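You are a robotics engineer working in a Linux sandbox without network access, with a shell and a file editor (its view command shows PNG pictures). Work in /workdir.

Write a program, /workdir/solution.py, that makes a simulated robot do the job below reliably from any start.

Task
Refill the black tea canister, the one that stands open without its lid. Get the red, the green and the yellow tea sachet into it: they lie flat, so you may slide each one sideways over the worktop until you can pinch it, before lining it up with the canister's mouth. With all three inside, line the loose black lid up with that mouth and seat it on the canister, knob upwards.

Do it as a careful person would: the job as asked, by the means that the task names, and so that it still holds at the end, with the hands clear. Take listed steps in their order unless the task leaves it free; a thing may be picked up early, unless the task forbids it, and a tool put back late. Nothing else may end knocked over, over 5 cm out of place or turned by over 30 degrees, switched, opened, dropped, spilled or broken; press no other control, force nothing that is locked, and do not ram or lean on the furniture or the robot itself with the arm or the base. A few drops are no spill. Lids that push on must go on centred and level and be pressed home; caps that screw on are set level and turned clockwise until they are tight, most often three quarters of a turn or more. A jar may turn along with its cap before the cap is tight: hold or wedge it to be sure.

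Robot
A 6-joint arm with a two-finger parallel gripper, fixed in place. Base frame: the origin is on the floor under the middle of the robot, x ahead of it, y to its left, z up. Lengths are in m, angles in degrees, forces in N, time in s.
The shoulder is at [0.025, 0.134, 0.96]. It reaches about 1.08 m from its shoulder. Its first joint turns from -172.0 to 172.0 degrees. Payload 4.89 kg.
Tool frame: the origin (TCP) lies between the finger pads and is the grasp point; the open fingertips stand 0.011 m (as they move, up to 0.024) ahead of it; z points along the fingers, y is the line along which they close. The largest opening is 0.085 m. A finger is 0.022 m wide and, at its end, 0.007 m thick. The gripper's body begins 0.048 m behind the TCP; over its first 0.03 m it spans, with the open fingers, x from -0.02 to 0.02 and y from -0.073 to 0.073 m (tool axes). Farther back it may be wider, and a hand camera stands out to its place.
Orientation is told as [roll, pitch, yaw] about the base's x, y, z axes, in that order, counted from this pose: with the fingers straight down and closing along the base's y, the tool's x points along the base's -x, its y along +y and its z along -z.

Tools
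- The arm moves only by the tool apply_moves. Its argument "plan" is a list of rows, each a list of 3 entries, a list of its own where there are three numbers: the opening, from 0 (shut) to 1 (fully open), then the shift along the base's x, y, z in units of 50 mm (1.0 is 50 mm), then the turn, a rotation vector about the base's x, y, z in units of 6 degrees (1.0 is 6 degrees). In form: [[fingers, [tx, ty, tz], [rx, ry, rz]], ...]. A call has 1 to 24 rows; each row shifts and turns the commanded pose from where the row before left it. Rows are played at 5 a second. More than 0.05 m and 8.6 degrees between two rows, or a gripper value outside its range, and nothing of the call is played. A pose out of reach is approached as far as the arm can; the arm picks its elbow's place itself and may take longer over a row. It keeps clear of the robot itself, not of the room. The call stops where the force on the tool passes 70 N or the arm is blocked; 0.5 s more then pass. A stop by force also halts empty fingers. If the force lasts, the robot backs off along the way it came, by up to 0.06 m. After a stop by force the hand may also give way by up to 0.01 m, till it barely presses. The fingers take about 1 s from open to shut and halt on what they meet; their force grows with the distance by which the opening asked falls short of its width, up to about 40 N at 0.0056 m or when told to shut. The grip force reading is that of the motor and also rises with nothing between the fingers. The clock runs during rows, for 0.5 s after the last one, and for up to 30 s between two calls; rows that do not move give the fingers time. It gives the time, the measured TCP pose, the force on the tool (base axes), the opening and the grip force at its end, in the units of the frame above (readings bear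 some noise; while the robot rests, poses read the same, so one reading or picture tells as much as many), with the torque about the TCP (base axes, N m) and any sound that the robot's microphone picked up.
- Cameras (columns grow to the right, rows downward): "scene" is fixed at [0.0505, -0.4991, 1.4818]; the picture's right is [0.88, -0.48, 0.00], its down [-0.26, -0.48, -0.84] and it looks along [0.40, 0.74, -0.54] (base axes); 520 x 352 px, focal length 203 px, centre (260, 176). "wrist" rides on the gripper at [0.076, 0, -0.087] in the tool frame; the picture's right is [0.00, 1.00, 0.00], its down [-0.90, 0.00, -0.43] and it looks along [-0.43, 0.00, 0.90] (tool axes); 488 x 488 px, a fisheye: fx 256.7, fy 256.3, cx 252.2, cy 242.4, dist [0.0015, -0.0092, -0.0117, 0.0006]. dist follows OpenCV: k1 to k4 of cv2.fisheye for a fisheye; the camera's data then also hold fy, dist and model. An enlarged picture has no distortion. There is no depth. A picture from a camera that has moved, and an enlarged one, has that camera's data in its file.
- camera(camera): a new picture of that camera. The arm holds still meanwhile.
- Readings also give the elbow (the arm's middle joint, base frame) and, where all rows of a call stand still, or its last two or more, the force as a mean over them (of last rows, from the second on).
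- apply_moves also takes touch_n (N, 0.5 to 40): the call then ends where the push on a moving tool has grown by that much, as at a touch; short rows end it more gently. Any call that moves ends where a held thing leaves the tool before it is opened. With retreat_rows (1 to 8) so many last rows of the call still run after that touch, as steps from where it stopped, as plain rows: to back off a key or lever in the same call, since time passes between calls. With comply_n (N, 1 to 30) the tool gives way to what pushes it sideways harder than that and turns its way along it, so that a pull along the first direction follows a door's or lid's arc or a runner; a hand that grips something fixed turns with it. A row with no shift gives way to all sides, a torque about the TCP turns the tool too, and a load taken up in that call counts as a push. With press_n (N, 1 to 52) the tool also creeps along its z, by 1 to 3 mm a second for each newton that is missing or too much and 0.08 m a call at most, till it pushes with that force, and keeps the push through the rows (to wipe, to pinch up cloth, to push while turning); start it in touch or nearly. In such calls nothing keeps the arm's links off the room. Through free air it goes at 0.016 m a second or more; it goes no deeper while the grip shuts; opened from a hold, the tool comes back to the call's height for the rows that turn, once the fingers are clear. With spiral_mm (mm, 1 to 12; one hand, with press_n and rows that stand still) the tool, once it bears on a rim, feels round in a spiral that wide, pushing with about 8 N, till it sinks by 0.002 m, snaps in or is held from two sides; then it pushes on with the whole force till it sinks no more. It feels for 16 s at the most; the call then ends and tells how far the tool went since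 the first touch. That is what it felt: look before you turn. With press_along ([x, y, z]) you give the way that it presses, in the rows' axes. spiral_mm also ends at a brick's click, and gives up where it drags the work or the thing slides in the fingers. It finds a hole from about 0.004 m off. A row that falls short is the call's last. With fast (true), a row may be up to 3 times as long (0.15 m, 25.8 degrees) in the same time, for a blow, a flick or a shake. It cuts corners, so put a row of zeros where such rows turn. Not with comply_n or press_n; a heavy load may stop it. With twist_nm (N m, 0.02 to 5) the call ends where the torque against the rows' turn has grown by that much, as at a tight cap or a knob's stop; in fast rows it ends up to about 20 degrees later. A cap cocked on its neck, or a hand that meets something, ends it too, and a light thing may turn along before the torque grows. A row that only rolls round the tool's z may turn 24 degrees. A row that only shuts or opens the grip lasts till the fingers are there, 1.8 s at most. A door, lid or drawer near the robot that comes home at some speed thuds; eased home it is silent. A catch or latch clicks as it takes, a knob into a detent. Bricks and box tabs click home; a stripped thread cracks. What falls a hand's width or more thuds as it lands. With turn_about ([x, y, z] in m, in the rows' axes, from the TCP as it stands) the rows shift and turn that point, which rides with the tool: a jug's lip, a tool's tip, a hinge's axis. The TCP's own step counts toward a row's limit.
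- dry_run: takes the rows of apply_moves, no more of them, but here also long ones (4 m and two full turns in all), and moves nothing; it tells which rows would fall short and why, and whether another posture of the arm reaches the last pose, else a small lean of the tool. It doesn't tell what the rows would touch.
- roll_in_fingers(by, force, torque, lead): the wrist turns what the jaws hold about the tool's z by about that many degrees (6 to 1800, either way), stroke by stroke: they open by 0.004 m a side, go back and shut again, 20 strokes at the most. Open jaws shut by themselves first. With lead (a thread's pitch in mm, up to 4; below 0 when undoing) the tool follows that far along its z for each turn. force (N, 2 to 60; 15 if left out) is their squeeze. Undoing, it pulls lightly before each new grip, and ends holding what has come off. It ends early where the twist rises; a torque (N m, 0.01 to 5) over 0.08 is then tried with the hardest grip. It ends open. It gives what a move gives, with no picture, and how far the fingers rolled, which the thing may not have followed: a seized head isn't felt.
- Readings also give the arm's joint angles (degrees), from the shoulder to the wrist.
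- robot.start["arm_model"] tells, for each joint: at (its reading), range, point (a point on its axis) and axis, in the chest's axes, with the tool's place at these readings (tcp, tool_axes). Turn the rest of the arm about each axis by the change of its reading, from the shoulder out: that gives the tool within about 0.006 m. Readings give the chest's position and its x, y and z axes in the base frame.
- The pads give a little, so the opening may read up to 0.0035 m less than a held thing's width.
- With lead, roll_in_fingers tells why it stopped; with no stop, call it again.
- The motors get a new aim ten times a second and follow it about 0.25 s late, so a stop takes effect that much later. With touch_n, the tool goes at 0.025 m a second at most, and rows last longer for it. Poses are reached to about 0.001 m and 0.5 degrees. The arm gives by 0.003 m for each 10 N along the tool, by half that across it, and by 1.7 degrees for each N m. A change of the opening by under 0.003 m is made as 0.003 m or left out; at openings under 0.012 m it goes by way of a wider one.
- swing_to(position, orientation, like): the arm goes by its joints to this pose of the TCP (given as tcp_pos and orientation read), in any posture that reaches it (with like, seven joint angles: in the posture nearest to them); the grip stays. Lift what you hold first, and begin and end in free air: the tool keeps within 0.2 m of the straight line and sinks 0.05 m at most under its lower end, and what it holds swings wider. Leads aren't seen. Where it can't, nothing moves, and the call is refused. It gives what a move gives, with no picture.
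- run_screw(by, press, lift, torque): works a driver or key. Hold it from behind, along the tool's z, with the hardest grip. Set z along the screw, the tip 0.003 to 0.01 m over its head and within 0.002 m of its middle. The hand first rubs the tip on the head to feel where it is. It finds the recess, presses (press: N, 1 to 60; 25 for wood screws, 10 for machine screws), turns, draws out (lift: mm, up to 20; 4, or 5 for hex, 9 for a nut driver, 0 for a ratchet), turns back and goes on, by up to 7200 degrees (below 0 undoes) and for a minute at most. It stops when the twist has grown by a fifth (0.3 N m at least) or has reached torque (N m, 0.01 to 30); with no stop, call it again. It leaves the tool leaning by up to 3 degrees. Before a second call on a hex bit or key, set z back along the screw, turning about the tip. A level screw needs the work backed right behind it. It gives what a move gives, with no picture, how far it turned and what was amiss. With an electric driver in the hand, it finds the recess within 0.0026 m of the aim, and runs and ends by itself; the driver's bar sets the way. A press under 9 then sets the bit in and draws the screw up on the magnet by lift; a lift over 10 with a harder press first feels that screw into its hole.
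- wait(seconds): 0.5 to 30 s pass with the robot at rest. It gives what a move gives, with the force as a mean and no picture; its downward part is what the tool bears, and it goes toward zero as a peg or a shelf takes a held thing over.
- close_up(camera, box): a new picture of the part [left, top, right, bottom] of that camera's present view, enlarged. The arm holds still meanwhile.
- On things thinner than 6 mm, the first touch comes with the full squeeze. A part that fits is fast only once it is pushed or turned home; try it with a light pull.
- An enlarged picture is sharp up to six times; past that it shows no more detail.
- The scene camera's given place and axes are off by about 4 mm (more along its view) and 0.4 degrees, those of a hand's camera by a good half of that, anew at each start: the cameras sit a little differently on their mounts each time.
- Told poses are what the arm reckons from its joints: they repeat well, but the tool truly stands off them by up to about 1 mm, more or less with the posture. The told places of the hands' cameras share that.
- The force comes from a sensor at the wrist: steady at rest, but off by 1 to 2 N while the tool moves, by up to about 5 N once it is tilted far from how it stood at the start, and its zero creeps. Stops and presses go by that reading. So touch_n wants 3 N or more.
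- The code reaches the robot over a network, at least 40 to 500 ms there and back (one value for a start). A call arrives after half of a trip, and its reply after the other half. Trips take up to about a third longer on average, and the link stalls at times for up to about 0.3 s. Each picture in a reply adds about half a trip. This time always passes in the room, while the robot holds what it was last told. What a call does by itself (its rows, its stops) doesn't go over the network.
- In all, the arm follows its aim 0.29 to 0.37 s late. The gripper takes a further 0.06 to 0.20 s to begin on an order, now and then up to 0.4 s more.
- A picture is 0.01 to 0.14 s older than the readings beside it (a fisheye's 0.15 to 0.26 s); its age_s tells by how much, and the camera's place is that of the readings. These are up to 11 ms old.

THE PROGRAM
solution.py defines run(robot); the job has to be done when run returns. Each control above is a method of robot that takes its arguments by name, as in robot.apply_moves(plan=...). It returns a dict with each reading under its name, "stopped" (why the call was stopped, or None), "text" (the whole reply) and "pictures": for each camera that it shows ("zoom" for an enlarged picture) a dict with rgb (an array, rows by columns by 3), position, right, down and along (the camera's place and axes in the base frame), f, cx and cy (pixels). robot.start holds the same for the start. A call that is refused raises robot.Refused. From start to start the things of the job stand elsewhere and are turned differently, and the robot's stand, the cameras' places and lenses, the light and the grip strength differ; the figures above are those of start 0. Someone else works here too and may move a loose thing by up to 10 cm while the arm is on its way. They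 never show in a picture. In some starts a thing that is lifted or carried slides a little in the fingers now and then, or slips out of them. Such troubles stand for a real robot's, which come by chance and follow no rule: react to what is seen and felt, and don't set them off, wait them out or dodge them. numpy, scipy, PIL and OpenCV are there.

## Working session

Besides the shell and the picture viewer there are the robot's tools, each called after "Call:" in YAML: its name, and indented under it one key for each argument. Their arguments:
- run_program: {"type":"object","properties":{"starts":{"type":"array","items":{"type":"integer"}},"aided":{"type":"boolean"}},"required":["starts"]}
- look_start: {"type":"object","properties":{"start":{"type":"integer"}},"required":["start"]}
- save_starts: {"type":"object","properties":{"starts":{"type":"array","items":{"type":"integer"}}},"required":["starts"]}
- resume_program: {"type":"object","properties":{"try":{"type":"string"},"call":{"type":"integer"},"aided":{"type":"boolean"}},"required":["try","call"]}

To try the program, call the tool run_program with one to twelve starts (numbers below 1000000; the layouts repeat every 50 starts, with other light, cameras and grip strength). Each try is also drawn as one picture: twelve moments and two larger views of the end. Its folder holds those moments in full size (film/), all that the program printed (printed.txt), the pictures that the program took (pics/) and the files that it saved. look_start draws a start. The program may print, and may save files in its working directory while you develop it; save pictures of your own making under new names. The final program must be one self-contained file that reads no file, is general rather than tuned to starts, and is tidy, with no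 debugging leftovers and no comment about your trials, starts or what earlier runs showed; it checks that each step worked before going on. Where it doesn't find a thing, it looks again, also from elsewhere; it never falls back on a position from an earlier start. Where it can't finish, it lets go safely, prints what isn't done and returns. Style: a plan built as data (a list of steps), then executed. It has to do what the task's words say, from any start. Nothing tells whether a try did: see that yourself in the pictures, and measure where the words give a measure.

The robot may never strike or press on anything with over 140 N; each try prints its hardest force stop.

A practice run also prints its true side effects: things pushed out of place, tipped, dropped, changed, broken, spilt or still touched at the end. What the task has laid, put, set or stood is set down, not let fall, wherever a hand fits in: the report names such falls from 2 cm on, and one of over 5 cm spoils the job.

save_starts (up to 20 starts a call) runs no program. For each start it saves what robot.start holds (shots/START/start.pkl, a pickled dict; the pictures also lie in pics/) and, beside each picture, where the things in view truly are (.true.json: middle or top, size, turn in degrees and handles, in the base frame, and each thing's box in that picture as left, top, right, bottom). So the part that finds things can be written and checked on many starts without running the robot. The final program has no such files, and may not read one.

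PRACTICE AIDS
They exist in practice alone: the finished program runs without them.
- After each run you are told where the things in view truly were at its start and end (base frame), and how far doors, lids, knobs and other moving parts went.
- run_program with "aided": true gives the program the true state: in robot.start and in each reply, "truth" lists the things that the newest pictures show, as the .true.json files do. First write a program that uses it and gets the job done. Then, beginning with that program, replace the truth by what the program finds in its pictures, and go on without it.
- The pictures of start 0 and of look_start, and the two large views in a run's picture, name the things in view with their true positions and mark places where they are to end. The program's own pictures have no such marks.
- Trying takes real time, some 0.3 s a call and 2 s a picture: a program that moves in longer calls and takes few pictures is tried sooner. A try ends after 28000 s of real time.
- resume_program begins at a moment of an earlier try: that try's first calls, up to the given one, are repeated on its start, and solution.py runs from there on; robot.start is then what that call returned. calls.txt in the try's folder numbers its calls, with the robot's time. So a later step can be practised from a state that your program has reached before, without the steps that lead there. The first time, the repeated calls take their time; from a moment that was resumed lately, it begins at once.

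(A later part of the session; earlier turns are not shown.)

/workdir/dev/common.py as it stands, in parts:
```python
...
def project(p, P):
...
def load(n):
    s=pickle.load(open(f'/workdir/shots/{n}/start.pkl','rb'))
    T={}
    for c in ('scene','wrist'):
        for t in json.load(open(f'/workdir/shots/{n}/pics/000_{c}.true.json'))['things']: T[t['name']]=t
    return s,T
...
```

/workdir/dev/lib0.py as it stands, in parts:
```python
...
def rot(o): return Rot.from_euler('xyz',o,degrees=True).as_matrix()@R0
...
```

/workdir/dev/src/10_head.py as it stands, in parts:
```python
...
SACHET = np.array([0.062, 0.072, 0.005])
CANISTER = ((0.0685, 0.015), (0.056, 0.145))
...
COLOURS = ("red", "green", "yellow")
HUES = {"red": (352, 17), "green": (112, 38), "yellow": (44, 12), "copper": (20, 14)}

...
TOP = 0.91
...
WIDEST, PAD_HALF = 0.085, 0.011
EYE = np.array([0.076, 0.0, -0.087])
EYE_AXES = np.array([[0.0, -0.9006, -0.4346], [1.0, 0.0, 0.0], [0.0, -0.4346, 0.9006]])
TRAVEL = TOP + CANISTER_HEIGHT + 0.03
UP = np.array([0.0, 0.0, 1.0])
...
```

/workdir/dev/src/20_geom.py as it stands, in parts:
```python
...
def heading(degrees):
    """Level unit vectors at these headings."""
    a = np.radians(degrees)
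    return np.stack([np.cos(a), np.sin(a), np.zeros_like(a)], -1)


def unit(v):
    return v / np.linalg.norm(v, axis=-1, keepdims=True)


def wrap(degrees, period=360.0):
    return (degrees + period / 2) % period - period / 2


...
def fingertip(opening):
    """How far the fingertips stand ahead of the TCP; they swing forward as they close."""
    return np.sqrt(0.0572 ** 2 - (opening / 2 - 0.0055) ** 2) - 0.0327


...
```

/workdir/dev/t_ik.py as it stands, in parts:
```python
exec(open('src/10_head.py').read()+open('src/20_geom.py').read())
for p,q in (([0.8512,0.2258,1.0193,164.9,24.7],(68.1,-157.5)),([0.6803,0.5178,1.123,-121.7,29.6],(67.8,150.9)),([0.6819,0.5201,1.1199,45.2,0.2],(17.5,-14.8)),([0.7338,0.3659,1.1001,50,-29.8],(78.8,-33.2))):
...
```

Call:
run_program:
  starts: [2,3,6,11,17,19,22,27,29,32]
  aided: true

```text
start 2: the program ran to its end; ended at 31 s after 17 calls; force stops 0; side effects: none; picture: runs/010_start2/film.png
truly, at the start (base frame, m): black tea sachet middle [0.55, 0.488, 0.912], turned -87.0 degrees; tea canister middle [0.752, 0.599, 0.982], turned -175.0 degrees; green tea sachet middle [0.649, 0.402, 0.912], turned 114.0 degrees; camomile sachet middle [0.862, 0.406, 0.912], turned -37.0 degrees; tea canister lid middle [0.774, 0.28, 0.934], turned 43.0 degrees
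truly, at the end (base frame, m): black tea sachet middle [0.55, 0.488, 0.912], turned -87.0 degrees; tea canister middle [0.752, 0.599, 0.982], turned -175.0 degrees; green tea sachet middle [0.649, 0.402, 0.912], turned 114.0 degrees; camomile sachet middle [0.862, 0.406, 0.912], turned -37.0 degrees; tea canister lid middle [0.774, 0.28, 0.934], turned 43.0 degrees; sugar canister lid middle [1.025, 0.531, 1.071], turned -45.0 degrees; sugar canister middle [1.025, 0.531, 0.982], turned -45.0 degrees; air freshener middle [0.887, 0.923, 1.134], turned -45.0 degrees; coffee canister lid middle [1.138, 0.432, 1.071], turned -45.0 degrees; coffee canister middle [1.138, 0.432, 0.982], turned -45.0 degrees
truly, parts that move: dishwasher program dial turns from 0 (shut) to 240 (open) degrees: -0 at the start, -0 to -0 on the way, -0 at the end; kettle switch turns from 0 (shut) to 14 (open) degrees: 0 at the start, 0 to 0 on the way, 0 at the end; kettle lid turns from 0 (shut) to 82 (open) degrees: -0 at the start, -0 to -0 on the way, -0 at the end

start 3: the program ran to its end; ended at 23 s after 17 calls; force stops 0; side effects: none; picture: runs/010_start3/film.png
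truly, at the start (base frame, m): black tea sachet middle [0.594, 0.326, 0.912], turned -143.0 degrees; tea canister middle [0.652, 0.451, 0.982], turned -45.0 degrees; green tea sachet middle [0.53, 0.506, 0.912], turned 130.0 degrees; camomile sachet middle [0.773, 0.379, 0.912], turned -96.0 degrees; tea canister lid middle [0.834, 0.21, 0.934], turned -47.0 degrees
truly, at the end (base frame, m): black tea sachet middle [0.594, 0.326, 0.912], turned -143.0 degrees; tea canister middle [0.652, 0.451, 0.982], turned -45.0 degrees; green tea sachet middle [0.53, 0.506, 0.912], turned 130.0 degrees; camomile sachet middle [0.773, 0.379, 0.912], turned -96.0 degrees; tea canister lid middle [0.834, 0.21, 0.934], turned -47.0 degrees; sugar canister lid middle [0.954, 0.531, 1.071], turned -45.0 degrees; sugar canister middle [0.954, 0.531, 0.982], turned -45.0 degrees; kettle switch middle [0.902, 0.148, 0.948], turned to 0.0 degrees (shut 0.0, open 14.0); coffee canister lid middle [1.068, 0.432, 1.071], turned -45.0 degrees; coffee canister middle [1.068, 0.432, 0.982], turned -45.0 degrees
truly, parts that move: dishwasher program dial turns from 0 (shut) to 240 (open) degrees: -0 at the start, -0 to -0 on the way, -0 at the end; kettle switch turns from 0 (shut) to 14 (open) degrees: 0 at the start, 0 to 0 on the way, 0 at the end; kettle lid turns from 0 (shut) to 82 (open) degrees: -0 at the start, -0 to -0 on the way, -0 at the end

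start 6: the program ran to its end; ended at 25 s after 17 calls; force stops 0; side effects: none; picture: runs/010_start6/film.png
truly, at the start (base frame, m): black tea sachet middle [0.558, 0.337, 0.912], turned -63.0 degrees; tea canister middle [0.783, 0.502, 0.982], turned 51.0 degrees; green tea sachet middle [0.757, 0.223, 0.912], turned -144.0 degrees; camomile sachet middle [0.695, 0.386, 0.912], turned 27.0 degrees; tea canister lid middle [0.94, 0.185, 0.934], turned -56.0 degrees
truly, at the end (base frame, m): black tea sachet middle [0.558, 0.337, 0.912], turned -63.0 degrees; tea canister middle [0.783, 0.502, 0.982], turned 51.0 degrees; green tea sachet middle [0.757, 0.223, 0.912], turned -144.0 degrees; camomile sachet middle [0.695, 0.386, 0.912], turned 27.0 degrees; tea canister lid middle [0.94, 0.185, 0.934], turned -56.0 degrees; sugar canister lid middle [1.025, 0.46, 1.071], turned -45.0 degrees; sugar canister middle [1.025, 0.46, 0.982], turned -45.0 degrees; air freshener middle [0.887, 0.852, 1.134], turned -45.0 degrees; coffee canister lid middle [1.138, 0.361, 1.071], turned -45.0 degrees; coffee canister middle [1.138, 0.361, 0.982], turned -45.0 degrees
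truly, parts that move: dishwasher program dial turns from 0 (shut) to 240 (open) degrees: -0 at the start, -0 to -0 on the way, -0 at the end; kettle switch turns from 0 (shut) to 14 (open) degrees: 0 at the start, 0 to 0 on the way, 0 at the end; kettle lid turns from 0 (shut) to 82 (open) degrees: -0 at the start, -0 to -0 on the way, -0 at the end

start 11: the program ran to its end; ended at 24 s after 17 calls; force stops 0; side effects: none; picture: runs/010_start11/film.png
truly, at the start (base frame, m): black tea sachet middle [0.595, 0.552, 0.912], turned -33.0 degrees; tea canister middle [0.665, 0.439, 0.982], turned -45.0 degrees; green tea sachet middle [0.539, 0.35, 0.912], turned 2.0 degrees; camomile sachet middle [0.735, 0.311, 0.912], turned -45.0 degrees; tea canister lid middle [0.885, 0.299, 0.934], turned -149.0 degrees
truly, at the end (base frame, m): black tea sachet middle [0.595, 0.552, 0.912], turned -33.0 degrees; tea canister middle [0.746, 0.456, 0.982], turned -45.0 degrees; green tea sachet middle [0.539, 0.35, 0.912], turned 2.0 degrees; camomile sachet middle [0.735, 0.311, 0.912], turned -45.0 degrees; tea canister lid middle [0.885, 0.299, 0.934], turned -149.0 degrees; sugar canister lid middle [0.954, 0.531, 1.071], turned -45.0 degrees; sugar canister middle [0.954, 0.531, 0.982], turned -45.0 degrees; kettle switch middle [0.902, 0.148, 0.948], turned to 0.0 degrees (shut 0.0, open 14.0); coffee canister lid middle [1.068, 0.432, 1.071], turned -45.0 degrees; coffee canister middle [1.068, 0.432, 0.982], turned -45.0 degrees
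truly, parts that move: dishwasher program dial turns from 0 (shut) to 240 (open) degrees: -0 at the start, -0 to -0 on the way, -0 at the end; kettle lid turns from 0 (shut) to 82 (open) degrees: -0 at the start, -0 to -0 on the way, -0 at the end; kettle switch turns from 0 (shut) to 14 (open) degrees: 0 at the start, 0 to 0 on the way, 0 at the end

start 17: the program ran to its end; ended at 27 s after 17 calls; force stops 0; side effects: none; picture: runs/010_start17/film.png
truly, at the start (base frame, m): black tea sachet middle [0.534, 0.494, 0.912], turned -48.0 degrees; tea canister middle [0.707, 0.618, 0.982], turned -162.0 degrees; green tea sachet middle [0.702, 0.305, 0.912], turned 48.0 degrees; camomile sachet middle [0.824, 0.482, 0.912], turned 137.0 degrees; tea canister lid middle [0.66, 0.421, 0.934], turned 51.0 degrees
truly, at the end (base frame, m): black tea sachet middle [0.534, 0.494, 0.912], turned -48.0 degrees; tea canister middle [0.752, 0.568, 0.982], turned -162.0 degrees; green tea sachet middle [0.702, 0.305, 0.912], turned 48.0 degrees; camomile sachet middle [0.824, 0.482, 0.912], turned 137.0 degrees; tea canister lid middle [0.66, 0.421, 0.934], turned 51.0 degrees; sugar canister lid middle [0.99, 0.566, 1.071], turned -45.0 degrees; sugar canister middle [0.99, 0.566, 0.982], turned -45.0 degrees; air freshener middle [0.852, 0.958, 1.134], turned -45.0 degrees; coffee canister lid middle [1.103, 0.467, 1.071], turned -45.0 degrees
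truly, parts that move: dishwasher program dial turns from 0 (shut) to 240 (open) degrees: -0 at the start, -0 to -0 on the way, -0 at the end; kettle switch turns from 0 (shut) to 14 (open) degrees: 0 at the start, 0 to 0 on the way, 0 at the end; kettle lid turns from 0 (shut) to 82 (open) degrees: -0 at the start, -0 to -0 on the way, -0 at the end

start 19: the program ran to its end; ended at 26 s after 17 calls; force stops 0; side effects: none; picture: runs/010_start19/film.png
truly, at the start (base frame, m): black tea sachet middle [0.467, 0.507, 0.912], turned -46.0 degrees; tea canister middle [0.645, 0.63, 0.982], turned -76.0 degrees; green tea sachet middle [0.653, 0.286, 0.912], turned -107.0 degrees; camomile sachet middle [0.556, 0.427, 0.912], turned -177.0 degrees; tea canister lid middle [0.821, 0.454, 0.934], turned 52.0 degrees
truly, at the end (base frame, m): black tea sachet middle [0.467, 0.507, 0.912], turned -46.0 degrees; tea canister middle [0.645, 0.63, 0.982], turned -76.0 degrees; green tea sachet middle [0.653, 0.286, 0.912], turned -107.0 degrees; camomile sachet middle [0.556, 0.427, 0.912], turned -177.0 degrees; tea canister lid middle [0.821, 0.454, 0.934], turned 52.0 degrees; sugar canister lid middle [0.99, 0.566, 1.071], turned -45.0 degrees; sugar canister middle [0.99, 0.566, 0.982], turned -45.0 degrees; air freshener middle [0.852, 0.958, 1.134], turned -45.0 degrees; washing-up bowl middle [0.439, 0.863, 0.843], turned -43.0 degrees
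truly, parts that move: dishwasher program dial turns from 0 (shut) to 240 (open) degrees: -0 at the start, -0 to -0 on the way, -0 at the end; kettle switch turns from 0 (shut) to 14 (open) degrees: 0 at the start, 0 to 0 on the way, 0 at the end; kettle lid turns from 0 (shut) to 82 (open) degrees: -0 at the start, -0 to -0 on the way, -0 at the end

start 22: the program ran to its end; ended at 25 s after 17 calls; force stops 0; side effects: none; picture: runs/010_start22/film.png
truly, at the start (base frame, m): black tea sachet middle [0.525, 0.318, 0.912], turned -102.0 degrees; tea canister middle [0.629, 0.476, 0.982], turned 153.0 degrees; green tea sachet middle [0.443, 0.4, 0.912], turned -46.0 degrees; camomile sachet middle [0.637, 0.177, 0.912], turned 40.0 degrees; tea canister lid middle [0.762, 0.103, 0.934], turned -41.0 degrees
truly, at the end (base frame, m): black tea sachet middle [0.525, 0.318, 0.912], turned -102.0 degrees; tea canister middle [0.629, 0.476, 0.982], turned 153.0 degrees; green tea sachet middle [0.443, 0.4, 0.912], turned -46.0 degrees; camomile sachet middle [0.637, 0.177, 0.912], turned 40.0 degrees; tea canister lid middle [0.762, 0.103, 0.934], turned -41.0 degrees; sugar canister lid middle [0.955, 0.46, 1.071], turned -45.0 degrees; sugar canister middle [0.955, 0.46, 0.982], turned -45.0 degrees; air freshener middle [0.817, 0.852, 1.134], turned -45.0 degrees
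truly, parts that move: dishwasher program dial turns from 0 (shut) to 240 (open) degrees: -0 at the start, -0 to -0 on the way, -0 at the end; kettle lid turns from 0 (shut) to 82 (open) degrees: -0 at the start, -0 to -0 on the way, -0 at the end; kettle switch turns from 0 (shut) to 14 (open) degrees: 0 at the start, 0 to 0 on the way, 0 at the end

start 27: the program ran to its end; ended at 24 s after 17 calls; force stops 0; side effects: none; picture: runs/010_start27/film.png
truly, at the start (base frame, m): black tea sachet middle [0.566, 0.331, 0.912], turned 79.0 degrees; tea canister middle [0.772, 0.546, 0.982], turned -45.0 degrees; green tea sachet middle [0.655, 0.603, 0.912], turned -33.0 degrees; camomile sachet middle [0.663, 0.43, 0.912], turned -159.0 degrees; tea canister lid middle [0.889, 0.241, 0.934], turned 45.0 degrees
truly, at the end (base frame, m): black tea sachet middle [0.566, 0.331, 0.912], turned 79.0 degrees; tea canister middle [0.772, 0.546, 0.982], turned -45.0 degrees; green tea sachet middle [0.655, 0.603, 0.912], turned -33.0 degrees; camomile sachet middle [0.663, 0.43, 0.912], turned -159.0 degrees; tea canister lid middle [0.889, 0.241, 0.934], turned 45.0 degrees; sugar canister lid middle [0.99, 0.495, 1.071], turned -45.0 degrees; sugar canister middle [0.99, 0.495, 0.982], turned -45.0 degrees; air freshener middle [0.852, 0.888, 1.134], turned -45.0 degrees; coffee canister lid middle [1.103, 0.396, 1.071], turned -45.0 degrees; coffee canister middle [1.103, 0.396, 0.982], turned -45.0 degrees
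truly, parts that move: dishwasher program dial turns from 0 (shut) to 240 (open) degrees: -0 at the start, -0 to -0 on the way, -0 at the end; kettle switch turns from 0 (shut) to 14 (open) degrees: 0 at the start, 0 to 0 on the way, 0 at the end; kettle lid turns from 0 (shut) to 82 (open) degrees: -0 at the start, -0 to -0 on the way, -0 at the end

start 29: the program ran to its end; ended at 31 s after 17 calls; force stops 0; side effects: none; picture: runs/010_start29/film.png
truly, at the start (base frame, m): black tea sachet middle [0.831, 0.48, 0.912], turned -69.0 degrees; tea canister middle [0.744, 0.584, 0.982], turned -44.0 degrees; green tea sachet middle [0.739, 0.347, 0.912], turned -82.0 degrees; camomile sachet middle [0.775, 0.229, 0.912], turned -93.0 degrees; tea canister lid middle [0.885, 0.13, 0.934], turned -106.0 degrees
truly, at the end (base frame, m): black tea sachet middle [0.831, 0.48, 0.912], turned -69.0 degrees; tea canister middle [0.744, 0.584, 0.982], turned -44.0 degrees; green tea sachet middle [0.739, 0.347, 0.912], turned -82.0 degrees; camomile sachet middle [0.775, 0.229, 0.912], turned -93.0 degrees; tea canister lid middle [0.885, 0.13, 0.934], turned -106.0 degrees; sugar canister lid middle [1.06, 0.495, 1.071], turned -45.0 degrees; sugar canister middle [1.06, 0.495, 0.982], turned -45.0 degrees; air freshener middle [0.922, 0.888, 1.134], turned -45.0 degrees; washing-up bowl middle [0.509, 0.793, 0.843], turned -43.0 degrees
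truly, parts that move: dishwasher program dial turns from 0 (shut) to 240 (open) degrees: -0 at the start, -0 to -0 on the way, -0 at the end; kettle lid turns from 0 (shut) to 82 (open) degrees: -0 at the start, -0 to -0 on the way, -0 at the end; kettle switch turns from 0 (shut) to 14 (open) degrees: 0 at the start, 0 to 0 on the way, 0 at the end

start 32: the program ran to its end; ended at 31 s after 17 calls; force stops 0; side effects: none; picture: runs/010_start32/film.png
truly, at the start (base frame, m): black tea sachet middle [0.487, 0.378, 0.912], turned -129.0 degrees; tea canister middle [0.616, 0.451, 0.982], turned -162.0 degrees; green tea sachet middle [0.667, 0.252, 0.912], turned -61.0 degrees; camomile sachet middle [0.914, 0.366, 0.912], turned -56.0 degrees; tea canister lid middle [0.937, 0.208, 0.934], turned -4.0 degrees
truly, at the end (base frame, m): black tea sachet middle [0.487, 0.378, 0.912], turned -129.0 degrees; tea canister middle [0.616, 0.451, 0.982], turned -162.0 degrees; green tea sachet middle [0.667, 0.252, 0.912], turned -61.0 degrees; camomile sachet middle [0.914, 0.366, 0.912], turned -56.0 degrees; tea canister lid middle [0.937, 0.208, 0.934], turned -4.0 degrees; sugar canister lid middle [1.025, 0.46, 1.071], turned -45.0 degrees; sugar canister middle [1.025, 0.46, 0.982], turned -45.0 degrees
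truly, parts that move: dishwasher program dial turns from 0 (shut) to 240 (open) degrees: -0 at the start, -0 to -0 on the way, -0 at the end; kettle lid turns from 0 (shut) to 82 (open) degrees: -0 at the start, -0 to -0 on the way, -0 at the end; kettle switch turns from 0 (shut) to 14 (open) degrees: 0 at the start, 0 to 0 on the way, 0 at the end
```

```bash
cd /workdir/dev; cat >> common.py <<'E'
def readlog(d):
    out=[]; f=open(f'/workdir/runs/{d}/log.pkl','rb')
    while True:
        try: out.append(pickle.load(f))
        except EOFError: return out
E
python3 - <<'E'
from common import *
from lib0 import rot
ims=[]
for s in (2,3,6,11):
    L=readlog(f'010_start{s}')
    i=[i for i,l in enumerate(L) if l[0]=='close_up'][0]; p=L[i][2]['pictures']['zoom']; m=L[i-2][2]
    R=rot(m['orientation']); t=np.array(m['tcp_pos']); h=m['opening']/2
    print(m['opening'],(p['position']-t)@R,np.array([p['right'],p['down'],p['along']])@R, p['f'],p['cx'],p['cy'],L[i][2]['taken'])
    k=3; im=cv2.resize((255*(p['rgb']/255.)**0.6).astype(np.uint8),None,fx=k,fy=k,interpolation=cv2.INTER_CUBIC)
    for sd in (1,-1):
      for P in ([0.011,h,0.011],[-0.011,h,0.011],[0.011,h+0.007,0.011],[0.011,h,-0.0265],[-0.011,h,-0.0265],[0.011,h+0.007,-0.0265]):
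        uv=project(p,t+R@(np.array(P)*[1,sd,1])); cv2.circle(im,tuple(map(int,uv*k+1)),3,(255,0,0),-1)
    ims.append(np.hstack([im[380:1060,:400],im[380:1060,-400:]]))
cv2.imwrite('a.png',np.vstack([np.hstack(ims[:2]),np.hstack(ims[2:])])[...,::-1])
E
```

```text
Traceback (most recent call last):
  File "<stdin>", line 8, in <module>
KeyError: 'taken'
```

View /workdir/dev/a.png

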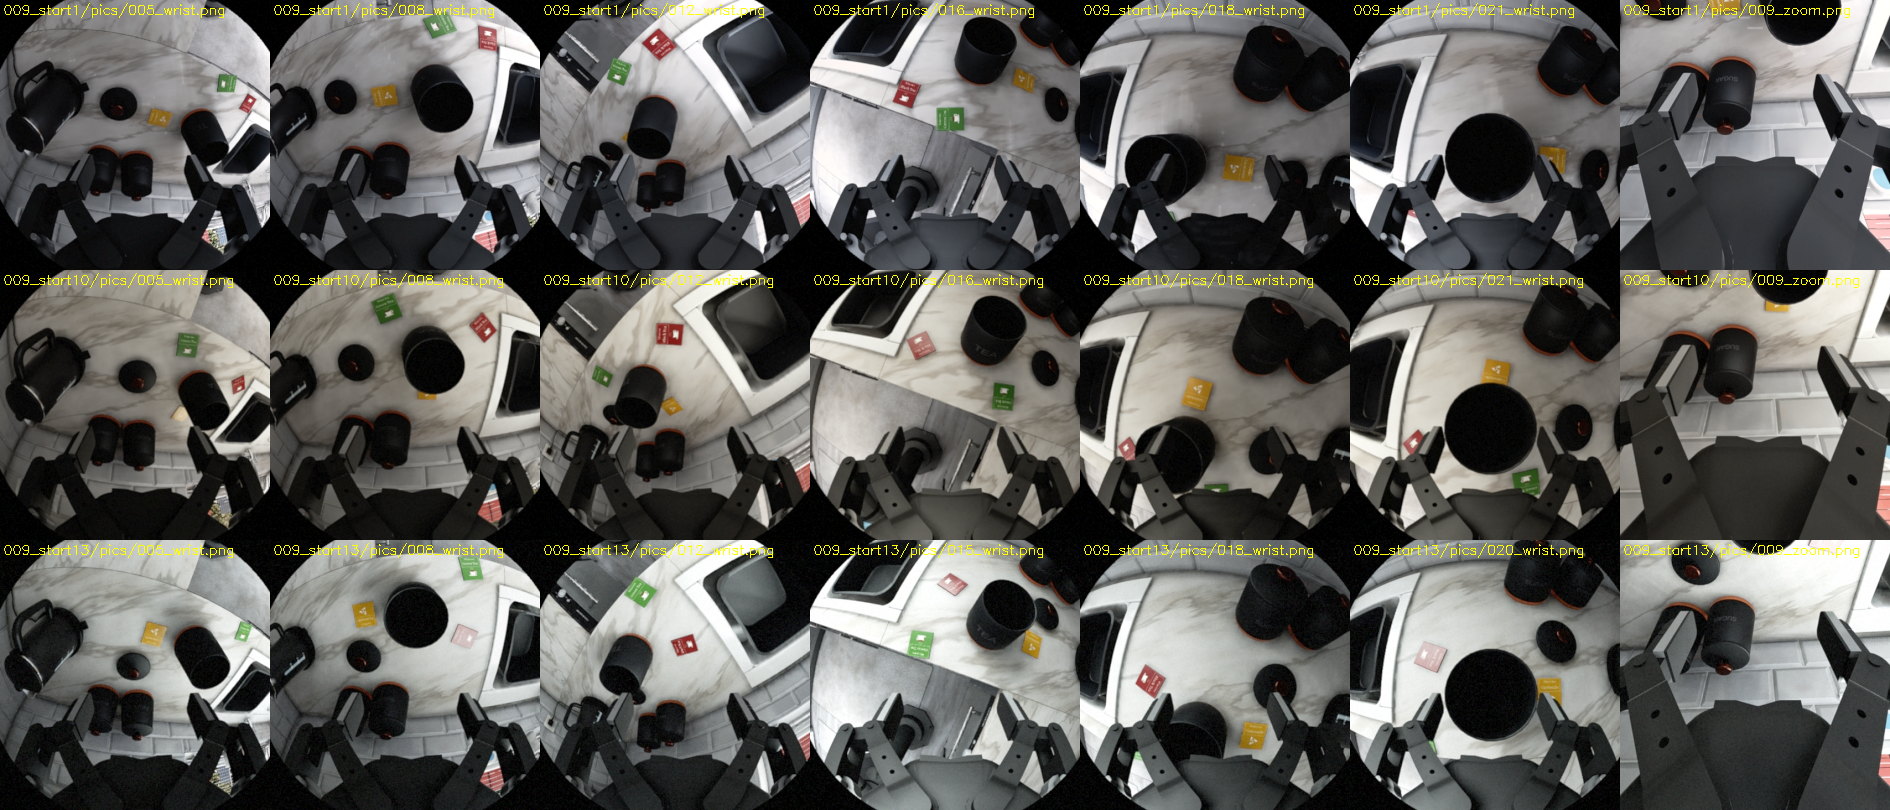

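```bash
cd /workdir/dev; rm a.png; python3 - <<'E'
from common import *
from lib0 import rot
np.set_printoptions(precision=4,suppress=True)
ims=[]
for s in (2,3,6,11):
    L=readlog(f'010_start{s}')
    i=[i for i,l in enumerate(L) if l[0]=='close_up'][0]; p=L[i][2]['pictures']['zoom']; m=L[i-2][2]
    R=rot(m['orientation']); t=np.array(m['tcp_pos']); h=m['opening']/2
    print(m['opening'],(p['position']-t)@R,(np.array([p['right'],p['down'],p['along']])@R).ravel(), p['f'],p['cx'],p['cy'],L[i-1][2]['taken'])
    k=2; im=cv2.resize((255*(p['rgb']/255.)**0.6).astype(np.uint8),None,fx=k,fy=k,interpolation=cv2.INTER_CUBIC)
    for sd in (1,-1):
      for P in ([0.011,h,0.011],[-0.011,h,0.011],[0.011,h+0.007,0.011],[0.011,h,-0.0265],[-0.011,h,-0.0265],[0.011,h+0.007,-0.0265]):
        uv=project(p,t+R@(np.array(P)*[1,sd,1])); cv2.circle(im,tuple(map(int,uv*k+1)),3,(255,0,0),-1)
    ims.append(np.hstack([im[270:720,:290],im[270:720,-290:]]))
cv2.imwrite('a.png',np.vstack([np.hstack(ims[:2]),np.hstack(ims[2:])])[...,::-1])
E
```

```text
0.0851 [ 0.0762  0.0004 -0.0868] [ 0.0013  1.     -0.0003 -0.9025  0.0011 -0.4308 -0.4307  0.0008  0.9025] 377.3 244.3 94.9 
0.0852 [ 0.0751  0.     -0.0868] [-0.0009  1.      0.0005 -0.9027 -0.0006 -0.4304 -0.4303 -0.001   0.9027] 377.3 244.3 94.9 
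0.0851 [ 0.0769 -0.0007 -0.0866] [ 0.      1.     -0.0008 -0.9021 -0.0003 -0.4314 -0.4313  0.0007  0.9021] 377.3 244.3 94.9 
0.0852 [ 0.0757 -0.0011 -0.087 ] [ 0.0026  1.     -0.0005 -0.9025  0.0022 -0.4306 -0.4307  0.0016  0.9025] 377.3 244.3 94.9 
```

View /workdir/dev/a.png

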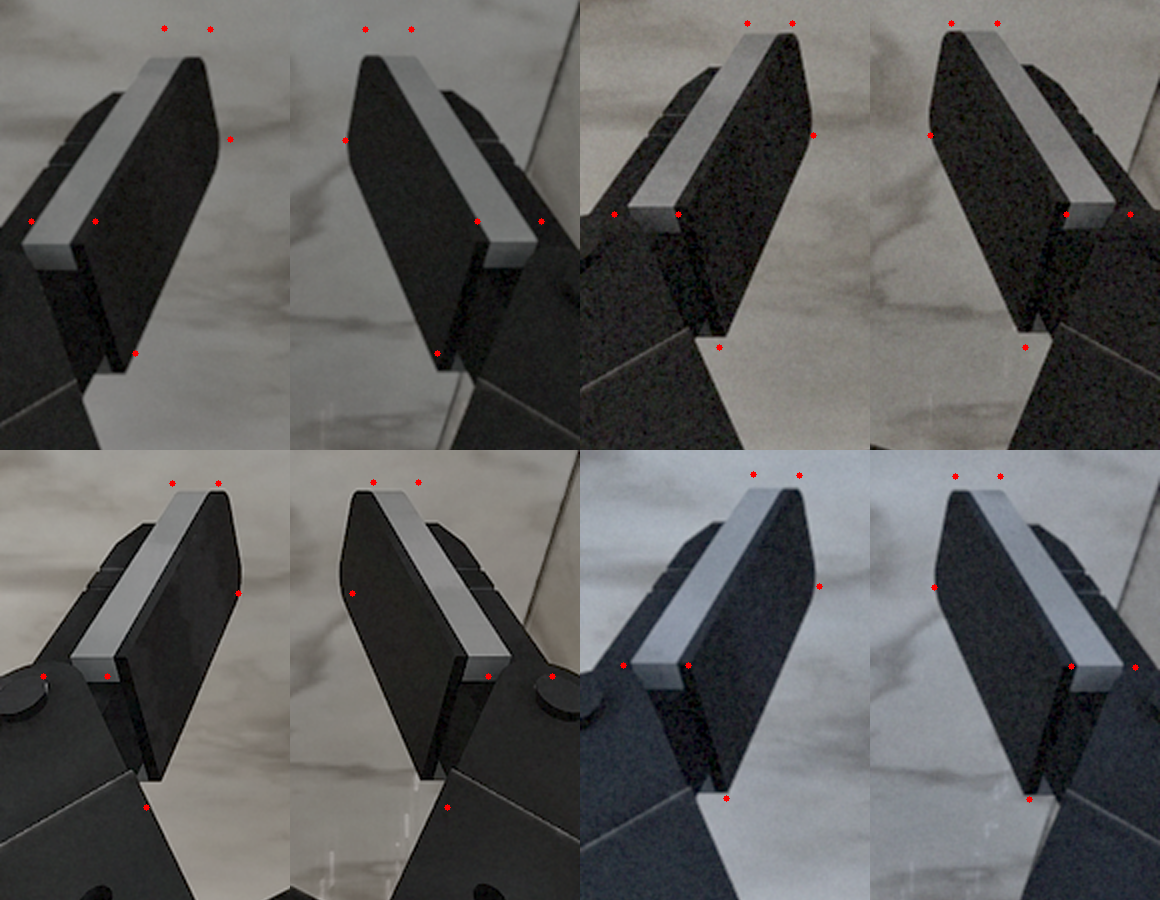

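```bash
cd /workdir/dev; cat > src/30_see.py <<'E'
# ---------------------------------------------------------------- pictures

def ramp(value, low, high):
    return np.clip((value - low) / (high - low), 0, 1)


def moved_frame(x, frame):
    """A frame (origin, axes) shifted by x[:3] and turned by x[3:], both along its own axes."""
    origin, axes = frame
    return origin + axes @ x[:3], axes @ Rotation.from_rotvec(x[3:]).as_matrix()


class View:
    """A picture of the hand camera, with the place of the tool and a corrected place of the camera."""

    def __init__(self, picture, mount, error, opening):
        self.data, self.opening, self.fields = picture, opening, {}
        place = np.asarray(picture["position"], float)
        told = np.array([picture[k] for k in ("right", "down", "along")], float).T
        turn = told @ mount[1].T
        self.tool = place - turn @ mount[0], turn
        self.told = place, told
        self.eye, self.axes = moved_frame(error, self.told)
        rgb = cv2.GaussianBlur(picture["rgb"].astype(np.float32), (0, 0), 0.7)
        low = rgb.min(2)
        bright = (low >= np.percentile(low, 80)) & (low <= np.percentile(low, 97))
        self.rgb = rgb / np.maximum(np.median(rgb[bright], axis=0), 1)
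        self.value = self.rgb.max(2)
        self.open_air = self.beside_hand()

    def pixels(self, points, frame=None):
        eye, axes = frame or (self.eye, self.axes)
        x, y, z = np.moveaxis((points - eye) @ axes, -1, 0)
        if self.data.get("model") == "fisheye":
            aside = np.maximum(np.hypot(x, y), 1e-9)
            angle = np.minimum(np.arctan2(aside, z), 1.3)
            scale = angle * np.polyval(np.append(self.data["dist"][::-1], 1), angle ** 2) / aside
        else:
            scale = 1 / np.maximum(z, 1e-3)
        return np.stack([self.data["cx"] + self.data["f"] * x * scale,
                         self.data["cy"] + self.data.get("fy", self.data["f"]) * y * scale], -1)

    def at(self, image, points, frame=None):
        """The image's values where these points appear; zero outside the picture."""
        uv = np.clip(self.pixels(points, frame), -9, 9999).astype(np.float32).reshape(-1, 2)
        rows = np.resize(uv, (len(uv) // 1024 + 1, 1024, 2))
        return cv2.remap(image, rows, None, cv2.INTER_LINEAR).ravel()[:len(uv)].reshape(points.shape[:-1])

    def clear(self, points):
        return self.at(self.open_air, points) > 0.9

    def beside_hand(self):
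        """One where the picture shows the room, zero on the hand and beyond the lens's circle."""
        mask = np.zeros(self.value.shape, np.uint8)
        ring = heading(np.arange(0, 360, 10.0)) * 1.7 + UP
        lens = self.pixels(self.eye + ring @ self.axes.T)
        cv2.fillConvexPoly(mask, np.round(lens).astype(np.int32), 1)
        face, tip = self.opening / 2, fingertip(self.opening)
        parts = [[(x, y, z) for x in (-0.02, 0.02) for y in (-0.04, 0.04) for z in (-0.064, -0.11)]]
        for side in (1, -1):
            pad = [(x, face + y, tip + z) for x in (-0.0115, 0.0115) for y in (-0.001, 0.008) for z in (0, -0.039)]
            link = [(x, y, z) for x in (-0.02, 0.02) for y, z in (
                (face, tip - 0.04), (face + 0.033, tip - 0.043), (0.006, -0.075), (0.07, -0.09))]
            back = [(x, face + y, tip + z) for x in (-0.008, 0.008) for y, z in ((0.013, -0.005), (0.03, -0.045),
                                                                                 (0.005, -0.045))]
            parts += [np.array(part) * (1, side, 1) for part in (pad, link, back)]
        for part in parts:
            uv = self.pixels(self.tool[0] + np.array(part) @ self.tool[1].T)
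            cv2.fillConvexPoly(mask, cv2.convexHull(np.round(np.clip(uv, -3000, 3000)).astype(np.int32)), 0)
        return cv2.erode(mask, np.ones((5, 5), np.uint8)).astype(np.float32)

    def colour(self, name):
        """From zero to one: how surely each pixel has this colour, even if glare has paled it."""
        if name not in self.fields:
            hue = cv2.cvtColor(self.rgb, cv2.COLOR_RGB2HSV)[..., 0]
            chroma = (self.value - self.rgb.min(2)) / (self.value + 0.15)
            middle, spread, least = HUES[name]
            self.fields[name] = (ramp(np.abs(wrap(hue - middle)), spread + 3, spread - 3)
                                 * ramp(chroma, least, 1.8 * least) * ramp(self.value, 0.08, 0.14)).astype(np.float32)
        return self.fields[name]

    def tint(self, name):
        """A smooth measure of a colour, whose steps mark the edges of a thing of that colour."""
        return (self.rgb @ np.float32(TINTS[name])) / (self.value + 0.15)


def fit_outline(view, image, outline, start, spread, reaches, least, clear=True):
    """Move a model's outline onto the steps down in an image.

    outline(x) gives points and their outward directions. The result is the fitted x and the
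    share of the outline that lies on a step of at least the given height.
    """
    x, share = np.array(start, float), 0.0
    for reach in reaches:
        points, outward = outline(x)
        offsets = np.linspace(-1.5 * reach, 1.5 * reach, 121)
        across = points[:, None] + offsets[:, None] * outward[:, None]
        sums = np.cumsum(view.at(image, across), axis=1)
        steps = (2 * sums[:, 20:-20] - sums[:, :-40] - sums[:, 40:]) / 20
        best = steps.argmax(1)
        good = (steps.max(1) > least) & (best > 0) & (best < 80)
        if clear:
            good &= view.clear(across[:, 40:81:10]).all(1)
        if good.sum() < 8:
            return x, 0.0
        found = points + (offsets[best + 20] + reach / 80)[:, None] * outward
        along = np.cross(UP if abs(outward[:, 2]).max() < 1e-6 else plane_normal(outward), outward)
        sheet = unit(np.cross(found - view.eye, along))
        sheet /= (sheet * outward).sum(1, keepdims=True)
        scale = max(reach / 6, 0.0004)

        def misses(y):
            return ((outline(y)[0] - found) * sheet).sum(1)[good] / scale

        x = least_squares(lambda y: np.append(misses(y), (y - start) / spread), x, loss="cauchy",
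                          x_scale=spread, max_nfev=12).x
        share = (np.abs(misses(x)) * scale < max(reach / 3, 0.001)).sum() / len(points)
    return x, share


def plane_normal(directions):
    return np.linalg.svd(directions, full_matrices=False)[2][2]


def silhouette(view, feet, profile, count):
    """Points on the outline of upright round things as the view sees them, and their outward directions."""
    outward = heading(np.arange(count) * 360.0 / count)
    radius, height = np.array(profile).T
    feet = np.asarray(feet)[..., None, :]
    out = (((feet - view.eye) * outward).sum(-1)[..., None] + radius) / np.maximum(
        view.eye[2] - feet[..., 2:] - height, 0.01)
    ring = out.argmax(-1)[..., None]
    return feet + radius[ring] * outward + height[ring] * UP, outward


def black_score(view, feet, profile, slack):
    """For each foot: the evidence that a black thing of this profile stands there, and how much is in view."""
    points, outward = silhouette(view, feet, profile, 28)
    inside, outside = points - slack * outward, points + slack * outward
    seen = view.clear(inside) & view.clear(outside)
    dark, light = view.at(view.value, inside), view.at(view.value, outside)
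    edge = ramp((light + 0.04) / (dark + 0.04), 1.4, 2.4) - 1.5 * ramp(dark, 0.3, 0.5)
    return (edge * seen).mean(-1), seen.mean(-1)


def fit_black(view, foot, profile, reaches, lift=1e-5):
    """The foot of a black round thing fitted to its outline; lift is how far its height may differ."""
    return fit_outline(view, -np.sqrt(view.value), lambda x: silhouette(view, x, profile, 90), foot,
                       np.array([0.03, 0.03, lift]), reaches, 0.13)


def copper_at(view, centre, radius):
    """The share of a small level disc that looks like copper, or None if it is out of view."""
    disc = centre + radius * np.vstack([r * heading(np.arange(0, 360, 20.0)) for r in (0.3, 0.6, 0.85)])
    seen = view.clear(disc)
    if seen.mean() < 0.5:
        return None
    red, blue = (view.at(np.ascontiguousarray(view.rgb[..., k]), disc[seen]) for k in (0, 2))
    return float(np.mean(red - blue > 0.025 + 0.2 * red))


def sachet_outline(view, frame):
    """Points on the outline of a sachet, whose frame lies in its middle, and their outward directions."""
    origin, axes = frame
    points, outward = [], []
    for k, side in product((0, 1), (1, -1)):
        out = side * axes[:, k]
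        edge = origin + out * SACHET[k] / 2
        near = np.sign((view.eye - edge) @ axes[:, 2]) * axes[:, 2] * (SACHET[2] / 2 - 0.001)
        edge = edge + (-near if (view.eye - edge) @ out > 0 else near)
        points.append(edge + np.linspace(-0.42, 0.42, 16)[:, None] * SACHET[1 - k] * axes[:, 1 - k])
        outward.append(np.tile(out, (16, 1)))
    return np.vstack(points), np.vstack(outward)


def fit_sachet(view, colour, frame, spread, reaches):
    """A sachet's frame fitted to its outline; spread bounds its shift and turn along its own axes."""
    x, share = fit_outline(view, view.tint(colour), lambda x: sachet_outline(view, moved_frame(x, frame)),
                           np.zeros(6), np.array(spread), reaches, 0.035)
    return moved_frame(x, frame), share


def spot_sachet(view, colour, centre, span):
    """The best place and turn for a sachet lying within span of the centre, and its share of fitting outline."""
    step = 0.003
    line = np.arange(-span, span, step)
    grid = np.stack(np.meshgrid(line, line, [0.0], indexing="ij"), -1)[:, :, 0] + centre
    evidence = view.at(view.colour(colour) * view.open_air, grid + UP * SACHET[2] / 2)
    u, v = np.meshgrid(*[np.arange(-19, 20) * step] * 2, indexing="ij")
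    best = (0.3, None, None)
    for turn in np.arange(0, 180, 10.0):
        c, s, _ = heading(turn)
        beyond = np.maximum(np.abs(c * u + s * v) - SACHET[0] / 2, np.abs(c * v - s * u) - SACHET[1] / 2)
        kernel = np.where(beyond < 0, np.where(beyond > -0.008, 1.3, 0.8), -1.0 * (beyond < 0.008))
        score = cv2.filter2D(evidence, -1, (kernel / (beyond < 0).sum()).astype(np.float32),
                             borderType=cv2.BORDER_CONSTANT)
        if score.max() > best[0]:
            best = score.max(), grid[np.unravel_index(score.argmax(), score.shape)], turn
    if best[1] is None:
        return None, 0.0
    fits = [fit_sachet(view, colour, (best[1], Rotation.from_euler("z", turn, degrees=True).as_matrix()),
                       LYING, (0.008, 0.004, 0.003)) for turn in (best[2], best[2] + 90)]
    return max(fits, key=lambda fit: fit[1])


def pad_error(view):
    """The camera's shift and turn on its mount, from where the edges of the open finger pads appear."""
    face, tip = view.opening / 2, fingertip(view.opening)
    edges = (((-0.005, face, tip - 0.0012), (0.008, face, tip - 0.0012), (0, -1, 0)),
             ((-0.0105, face, tip - 0.008), (-0.0105, face, tip - 0.035), (0, -1, 0)),
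             ((0.011, face + 0.0019, tip - 0.006), (0.011, face + 0.0019, tip - 0.034), (0, 1, 0)))
    lines = [np.array(edge) * (1, side, 1) @ view.tool[1].T for edge in edges for side in (1, -1)]
    points = view.tool[0] + np.vstack([np.linspace(a, b, 12) for a, b, _ in lines])
    along = np.repeat([unit(b - a) for a, b, _ in lines], 12, axis=0)
    outward = np.repeat([out for _, _, out in lines], 12, axis=0)
    image, spread = -np.sqrt(view.value), np.array([0.004, 0.004, 0.004, 0.001, 0.001, 0.005])

    def contrast(shift):
        frame = moved_frame(np.append(shift, np.zeros(3)), view.told)
        return np.minimum(view.at(image, points - 0.001 * outward, frame)
                          - view.at(image, points + 0.001 * outward, frame), 0.3).mean()

    line = np.arange(-0.006, 0.0061, 0.001)
    error = np.append(max(product(line, line, line[::2]), key=contrast), np.zeros(3))
    for reach in (0.002, 0.001):
        frame = moved_frame(error, view.told)
        offsets = np.linspace(-reach, reach, 41)
        across = points[:, None] + offsets[:, None] * outward[:, None]
        steps = -np.gradient(cv2.GaussianBlur(view.at(image, across, frame), (15, 1), 2.5), axis=1)
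        found = view.pixels(points + offsets[steps.argmax(1), None] * outward, frame)
        run = unit(view.pixels(points + 0.001 * along, frame) - view.pixels(points, frame))

        def misses(x):
            off = view.pixels(points, moved_frame(x, view.told)) - found
            return off[:, 0] * run[:, 1] - off[:, 1] * run[:, 0]

        error = least_squares(lambda x: np.append(misses(x) / 0.4, x / spread), error, loss="soft_l1",
                              x_scale=spread).x
    return error, np.mean(np.abs(misses(error)) < 1.0)


E
python3 - <<'E'
s=open('src/10_head.py').read()
s=s.replace('''HUES = {"red": (352, 17), "green": (112, 38), "yellow": (44, 12), "copper": (20, 14)}''','''HUES = {"red": (350, 20, 0.05), "green": (115, 40, 0.05), "yellow": (44, 14, 0.16)}  # middle, spread, least chroma
TINTS = {"red": (1, -1, 0), "green": (-0.7, 1, -0.3), "yellow": (0.5, 0.5, -1)}
LYING = (0.02, 0.02, 1e-5, 1e-5, 1e-5, 0.3)  # how far a fit may shift and turn a sachet that lies flat''')
s=s.replace('''EYE = np.array([0.076, 0.0, -0.087])
EYE_AXES = np.array([[0.0, -0.9006, -0.4346], [1.0, 0.0, 0.0], [0.0, -0.4346, 0.9006]])
''','')
open('src/10_head.py','w').write(s)
E
cat > t_see.py <<'E'
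from common import readlog, load
from lib0 import rot
import glob,time
exec(''.join(open(f).read() for f in ('src/10_head.py','src/20_geom.py','src/30_see.py')))
np.set_printoptions(precision=1,suppress=True,linewidth=200)
def mount_of(s):
    p=s['pictures']['wrist']; R=rot(s['orientation'])
    return (p['position']-s['tcp_pos'])@R, R.T@np.array([p[k] for k in ('right','down','along')]).T
def views(d,cal=True):
    L=readlog(d); mount=mount_of(L[0][2]); err=np.zeros(6); out=[]
    if cal and d[:3]=='010':
        i=[i for i,l in enumerate(L) if l[0]=='close_up'][0]
        err,sh=pad_error(View(L[i][2]['pictures']['zoom'],mount,err,L[i-2][2]['opening']))
    for n,k,r in L:
        if 'opening' in r: op=r['opening']
        if n in('camera','close_up'): out.append((n,View(list(r['pictures'].values())[0],mount,err,op),{t['name']:t for t in r['truth']}))
    return out,err
runs=sorted(x.split('/')[-1] for x in glob.glob('../runs/010_*'))
if __name__=='__main__':
  M=np.array([np.append(m[0],m[1][:,2]) for m in (mount_of(load(k)[0]) for k in range(35))]); print(M.mean(0)*1000,M.std(0)*1000)
  for d in runs:
    for cal in (0,1):
        V,err=views(d,cal); v,T=V[-1][1],V[-2][2]; c=np.array(T['tea canister']['centre']); c[2]=TOP
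        x,sh=fit_black(v,c,CANISTER,(0.012,0.005,0.002),lift=0.02)
        print(d if not cal else '   cal',err*1000 if cal else '',((x-c)@v.axes)*1000,round(sh,2),end=' ')
    print()
E
python3 t_see.py
```

```text
[  75.7   -0.1  -86.7 -430.4    0.2  902.7] [0.7 0.6 0.2 0.9 1.  0.4]
010_start11  [-1.1  3.3 -2.1] 0.19    cal [-0.   0.2 -2.3  0.1  0.  -0.6] [-1.1  3.4 -4.4] 0.19 
010_start17  [-2.2 -2.  -5.9] 0.27    cal [ 1.2  1.5 -0.2  0.3 -0.  -0.2] [-1.  -0.6 -6. ] 0.24 
010_start19  [-3.9  1.8 -5.7] 0.9    cal [ 3.6 -0.3  0.9  0.3 -0.1  1.9] [-0.4  1.4 -4.8] 0.88 
010_start2  [-0.9  1.8 -4.2] 0.87    cal [ 0.7 -2.4 -0.1  0.2  0.2  3.9] [-0.3 -0.6 -4.2] 0.88 
010_start22  [-0.8  1.2 -9.1] 0.83    cal [-0.9 -1.8  3.9  0.1 -0.  -2.2] [-1.7 -0.6 -5.1] 0.88 
010_start27  [ 0.5 -5.2 -5.3] 0.92    cal [-1.1  2.4 -1.4 -0.   0.4  2.3] [-0.7 -2.8 -6.7] 0.86 
010_start29  [ 1.9 -2.5 -0.1] 0.91    cal [-2.8 -0.1 -6.   0.1  0.   0.3] [-1.  -2.6 -6.1] 0.86 
010_start3  [-0.3 -1.6 -3.6] 0.9    cal [ 0.4  0.7 -2.9  0.1  0.8  5.6] [ 0.1 -0.9 -6.5] 0.83 
010_start32  [ 0.9 -4.7 -1. ] 0.98    cal [-0.4  4.5 -4.7  0.1 -0.3 -1.5] [ 0.4 -0.3 -5.7] 0.84 
010_start6  [-1.6  1.1 -0.8] 0.92    cal [-0.4 -0.1 -7.4  0.   0.5  1.1] [-1.9  0.9 -8.2] 0.83 
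```

```bash
cd /workdir/dev; cat > t1.py <<'E'
exec(open('t_see.py').read().split("if __name__")[0])
for d in runs[:4]:
    L=readlog(d); o=[]
    for n,k,r in L:
        if 'tcp_pos' in r: m=r
        if n in('camera','start'):
            a,b=mount_of(dict(m,pictures=r['pictures'])); o.append(np.append(a*1000,b[:,2][:2]*1000))
    print(d); print(np.array(o).T)
    s=L[0][2]; print(s['tcp_pos'],s['arm_model']['tcp'],s['chest position'],s['orientation'])
E
python3 t1.py
```

```text
010_start11
[[  76.    76.5   75.7   76.9   77.    76.1   74.7   74.7]
 [  -0.8   -0.6   -1.1   -0.3   -0.2   -0.9    0.5    0.4]
 [ -86.7  -86.8  -86.9  -86.6  -86.8  -86.7  -87.2  -87.4]
 [-430.2 -430.4 -430.6 -430.  -431.4 -430.4 -429.9 -429.8]
 [   1.     1.5    1.6    1.4    0.4    0.8    0.1   -0.5]]
[0.2863, 0.2616, 1.3062] [0.2864, 0.2616, 0.3462] [-0.0, 0.0, 0.96] [0.0, 0.0, 0.0]
010_start17
[[  76.6   76.6   76.1   76.8   76.4   76.3   75.    74.8]
 [  -0.9   -0.6   -0.5   -0.1   -0.4   -0.8   -0.3   -0.1]
 [ -86.9  -86.8  -86.8  -87.   -87.   -86.8  -87.1  -87.4]
 [-431.7 -432.1 -432.3 -431.1 -430.3 -431.6 -430.  -430.9]
 [  -0.1    0.1    0.1   -1.     0.4   -0.4    1.8    0.9]]
[0.3987, 0.1783, 1.3229] [0.3987, 0.178, 0.3629] [-0.0, 0.0001, 0.9599] [0.0, -0.2, 0.1]
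010_start19
[[  76.2   76.4   75.6   76.7   76.8   76.5   74.7   74.9]
 [  -0.6   -0.4   -1.2    0.1   -0.4   -0.7   -0.4   -0.1]
 [ -86.7  -86.7  -86.8  -87.1  -86.9  -86.8  -87.2  -87.2]
 [-430.8 -430.7 -430.8 -430.  -430.7 -431.7 -429.3 -430.2]
 [   0.1   -0.7    1.2    0.3    1.     0.4    1.     0.4]]
[0.3787, 0.2273, 1.3151] [0.3789, 0.2273, 0.3551] [-0.0001, 0.0001, 0.9601] [0.0, 0.0, 0.1]
010_start2
[[  75.7   75.8   76.1   75.1   75.1   75.8   76.2   76. ]
 [   0.8    0.9    0.4    0.5    0.7    0.9   -0.5   -0.5]
 [ -86.7  -86.7  -86.8  -86.5  -86.6  -86.8  -86.7  -86.4]
 [-430.7 -431.4 -431.  -430.4 -430.3 -431.3 -429.6 -430.4]
 [  -1.2   -2.2    0.8   -1.3   -1.5   -0.7    1.4    0.5]]
[0.1878, 0.4354, 1.2453] [0.1879, 0.4353, 0.2853] [0.0001, 0.0, 0.96] [-0.1, 0.0, 0.2]
```

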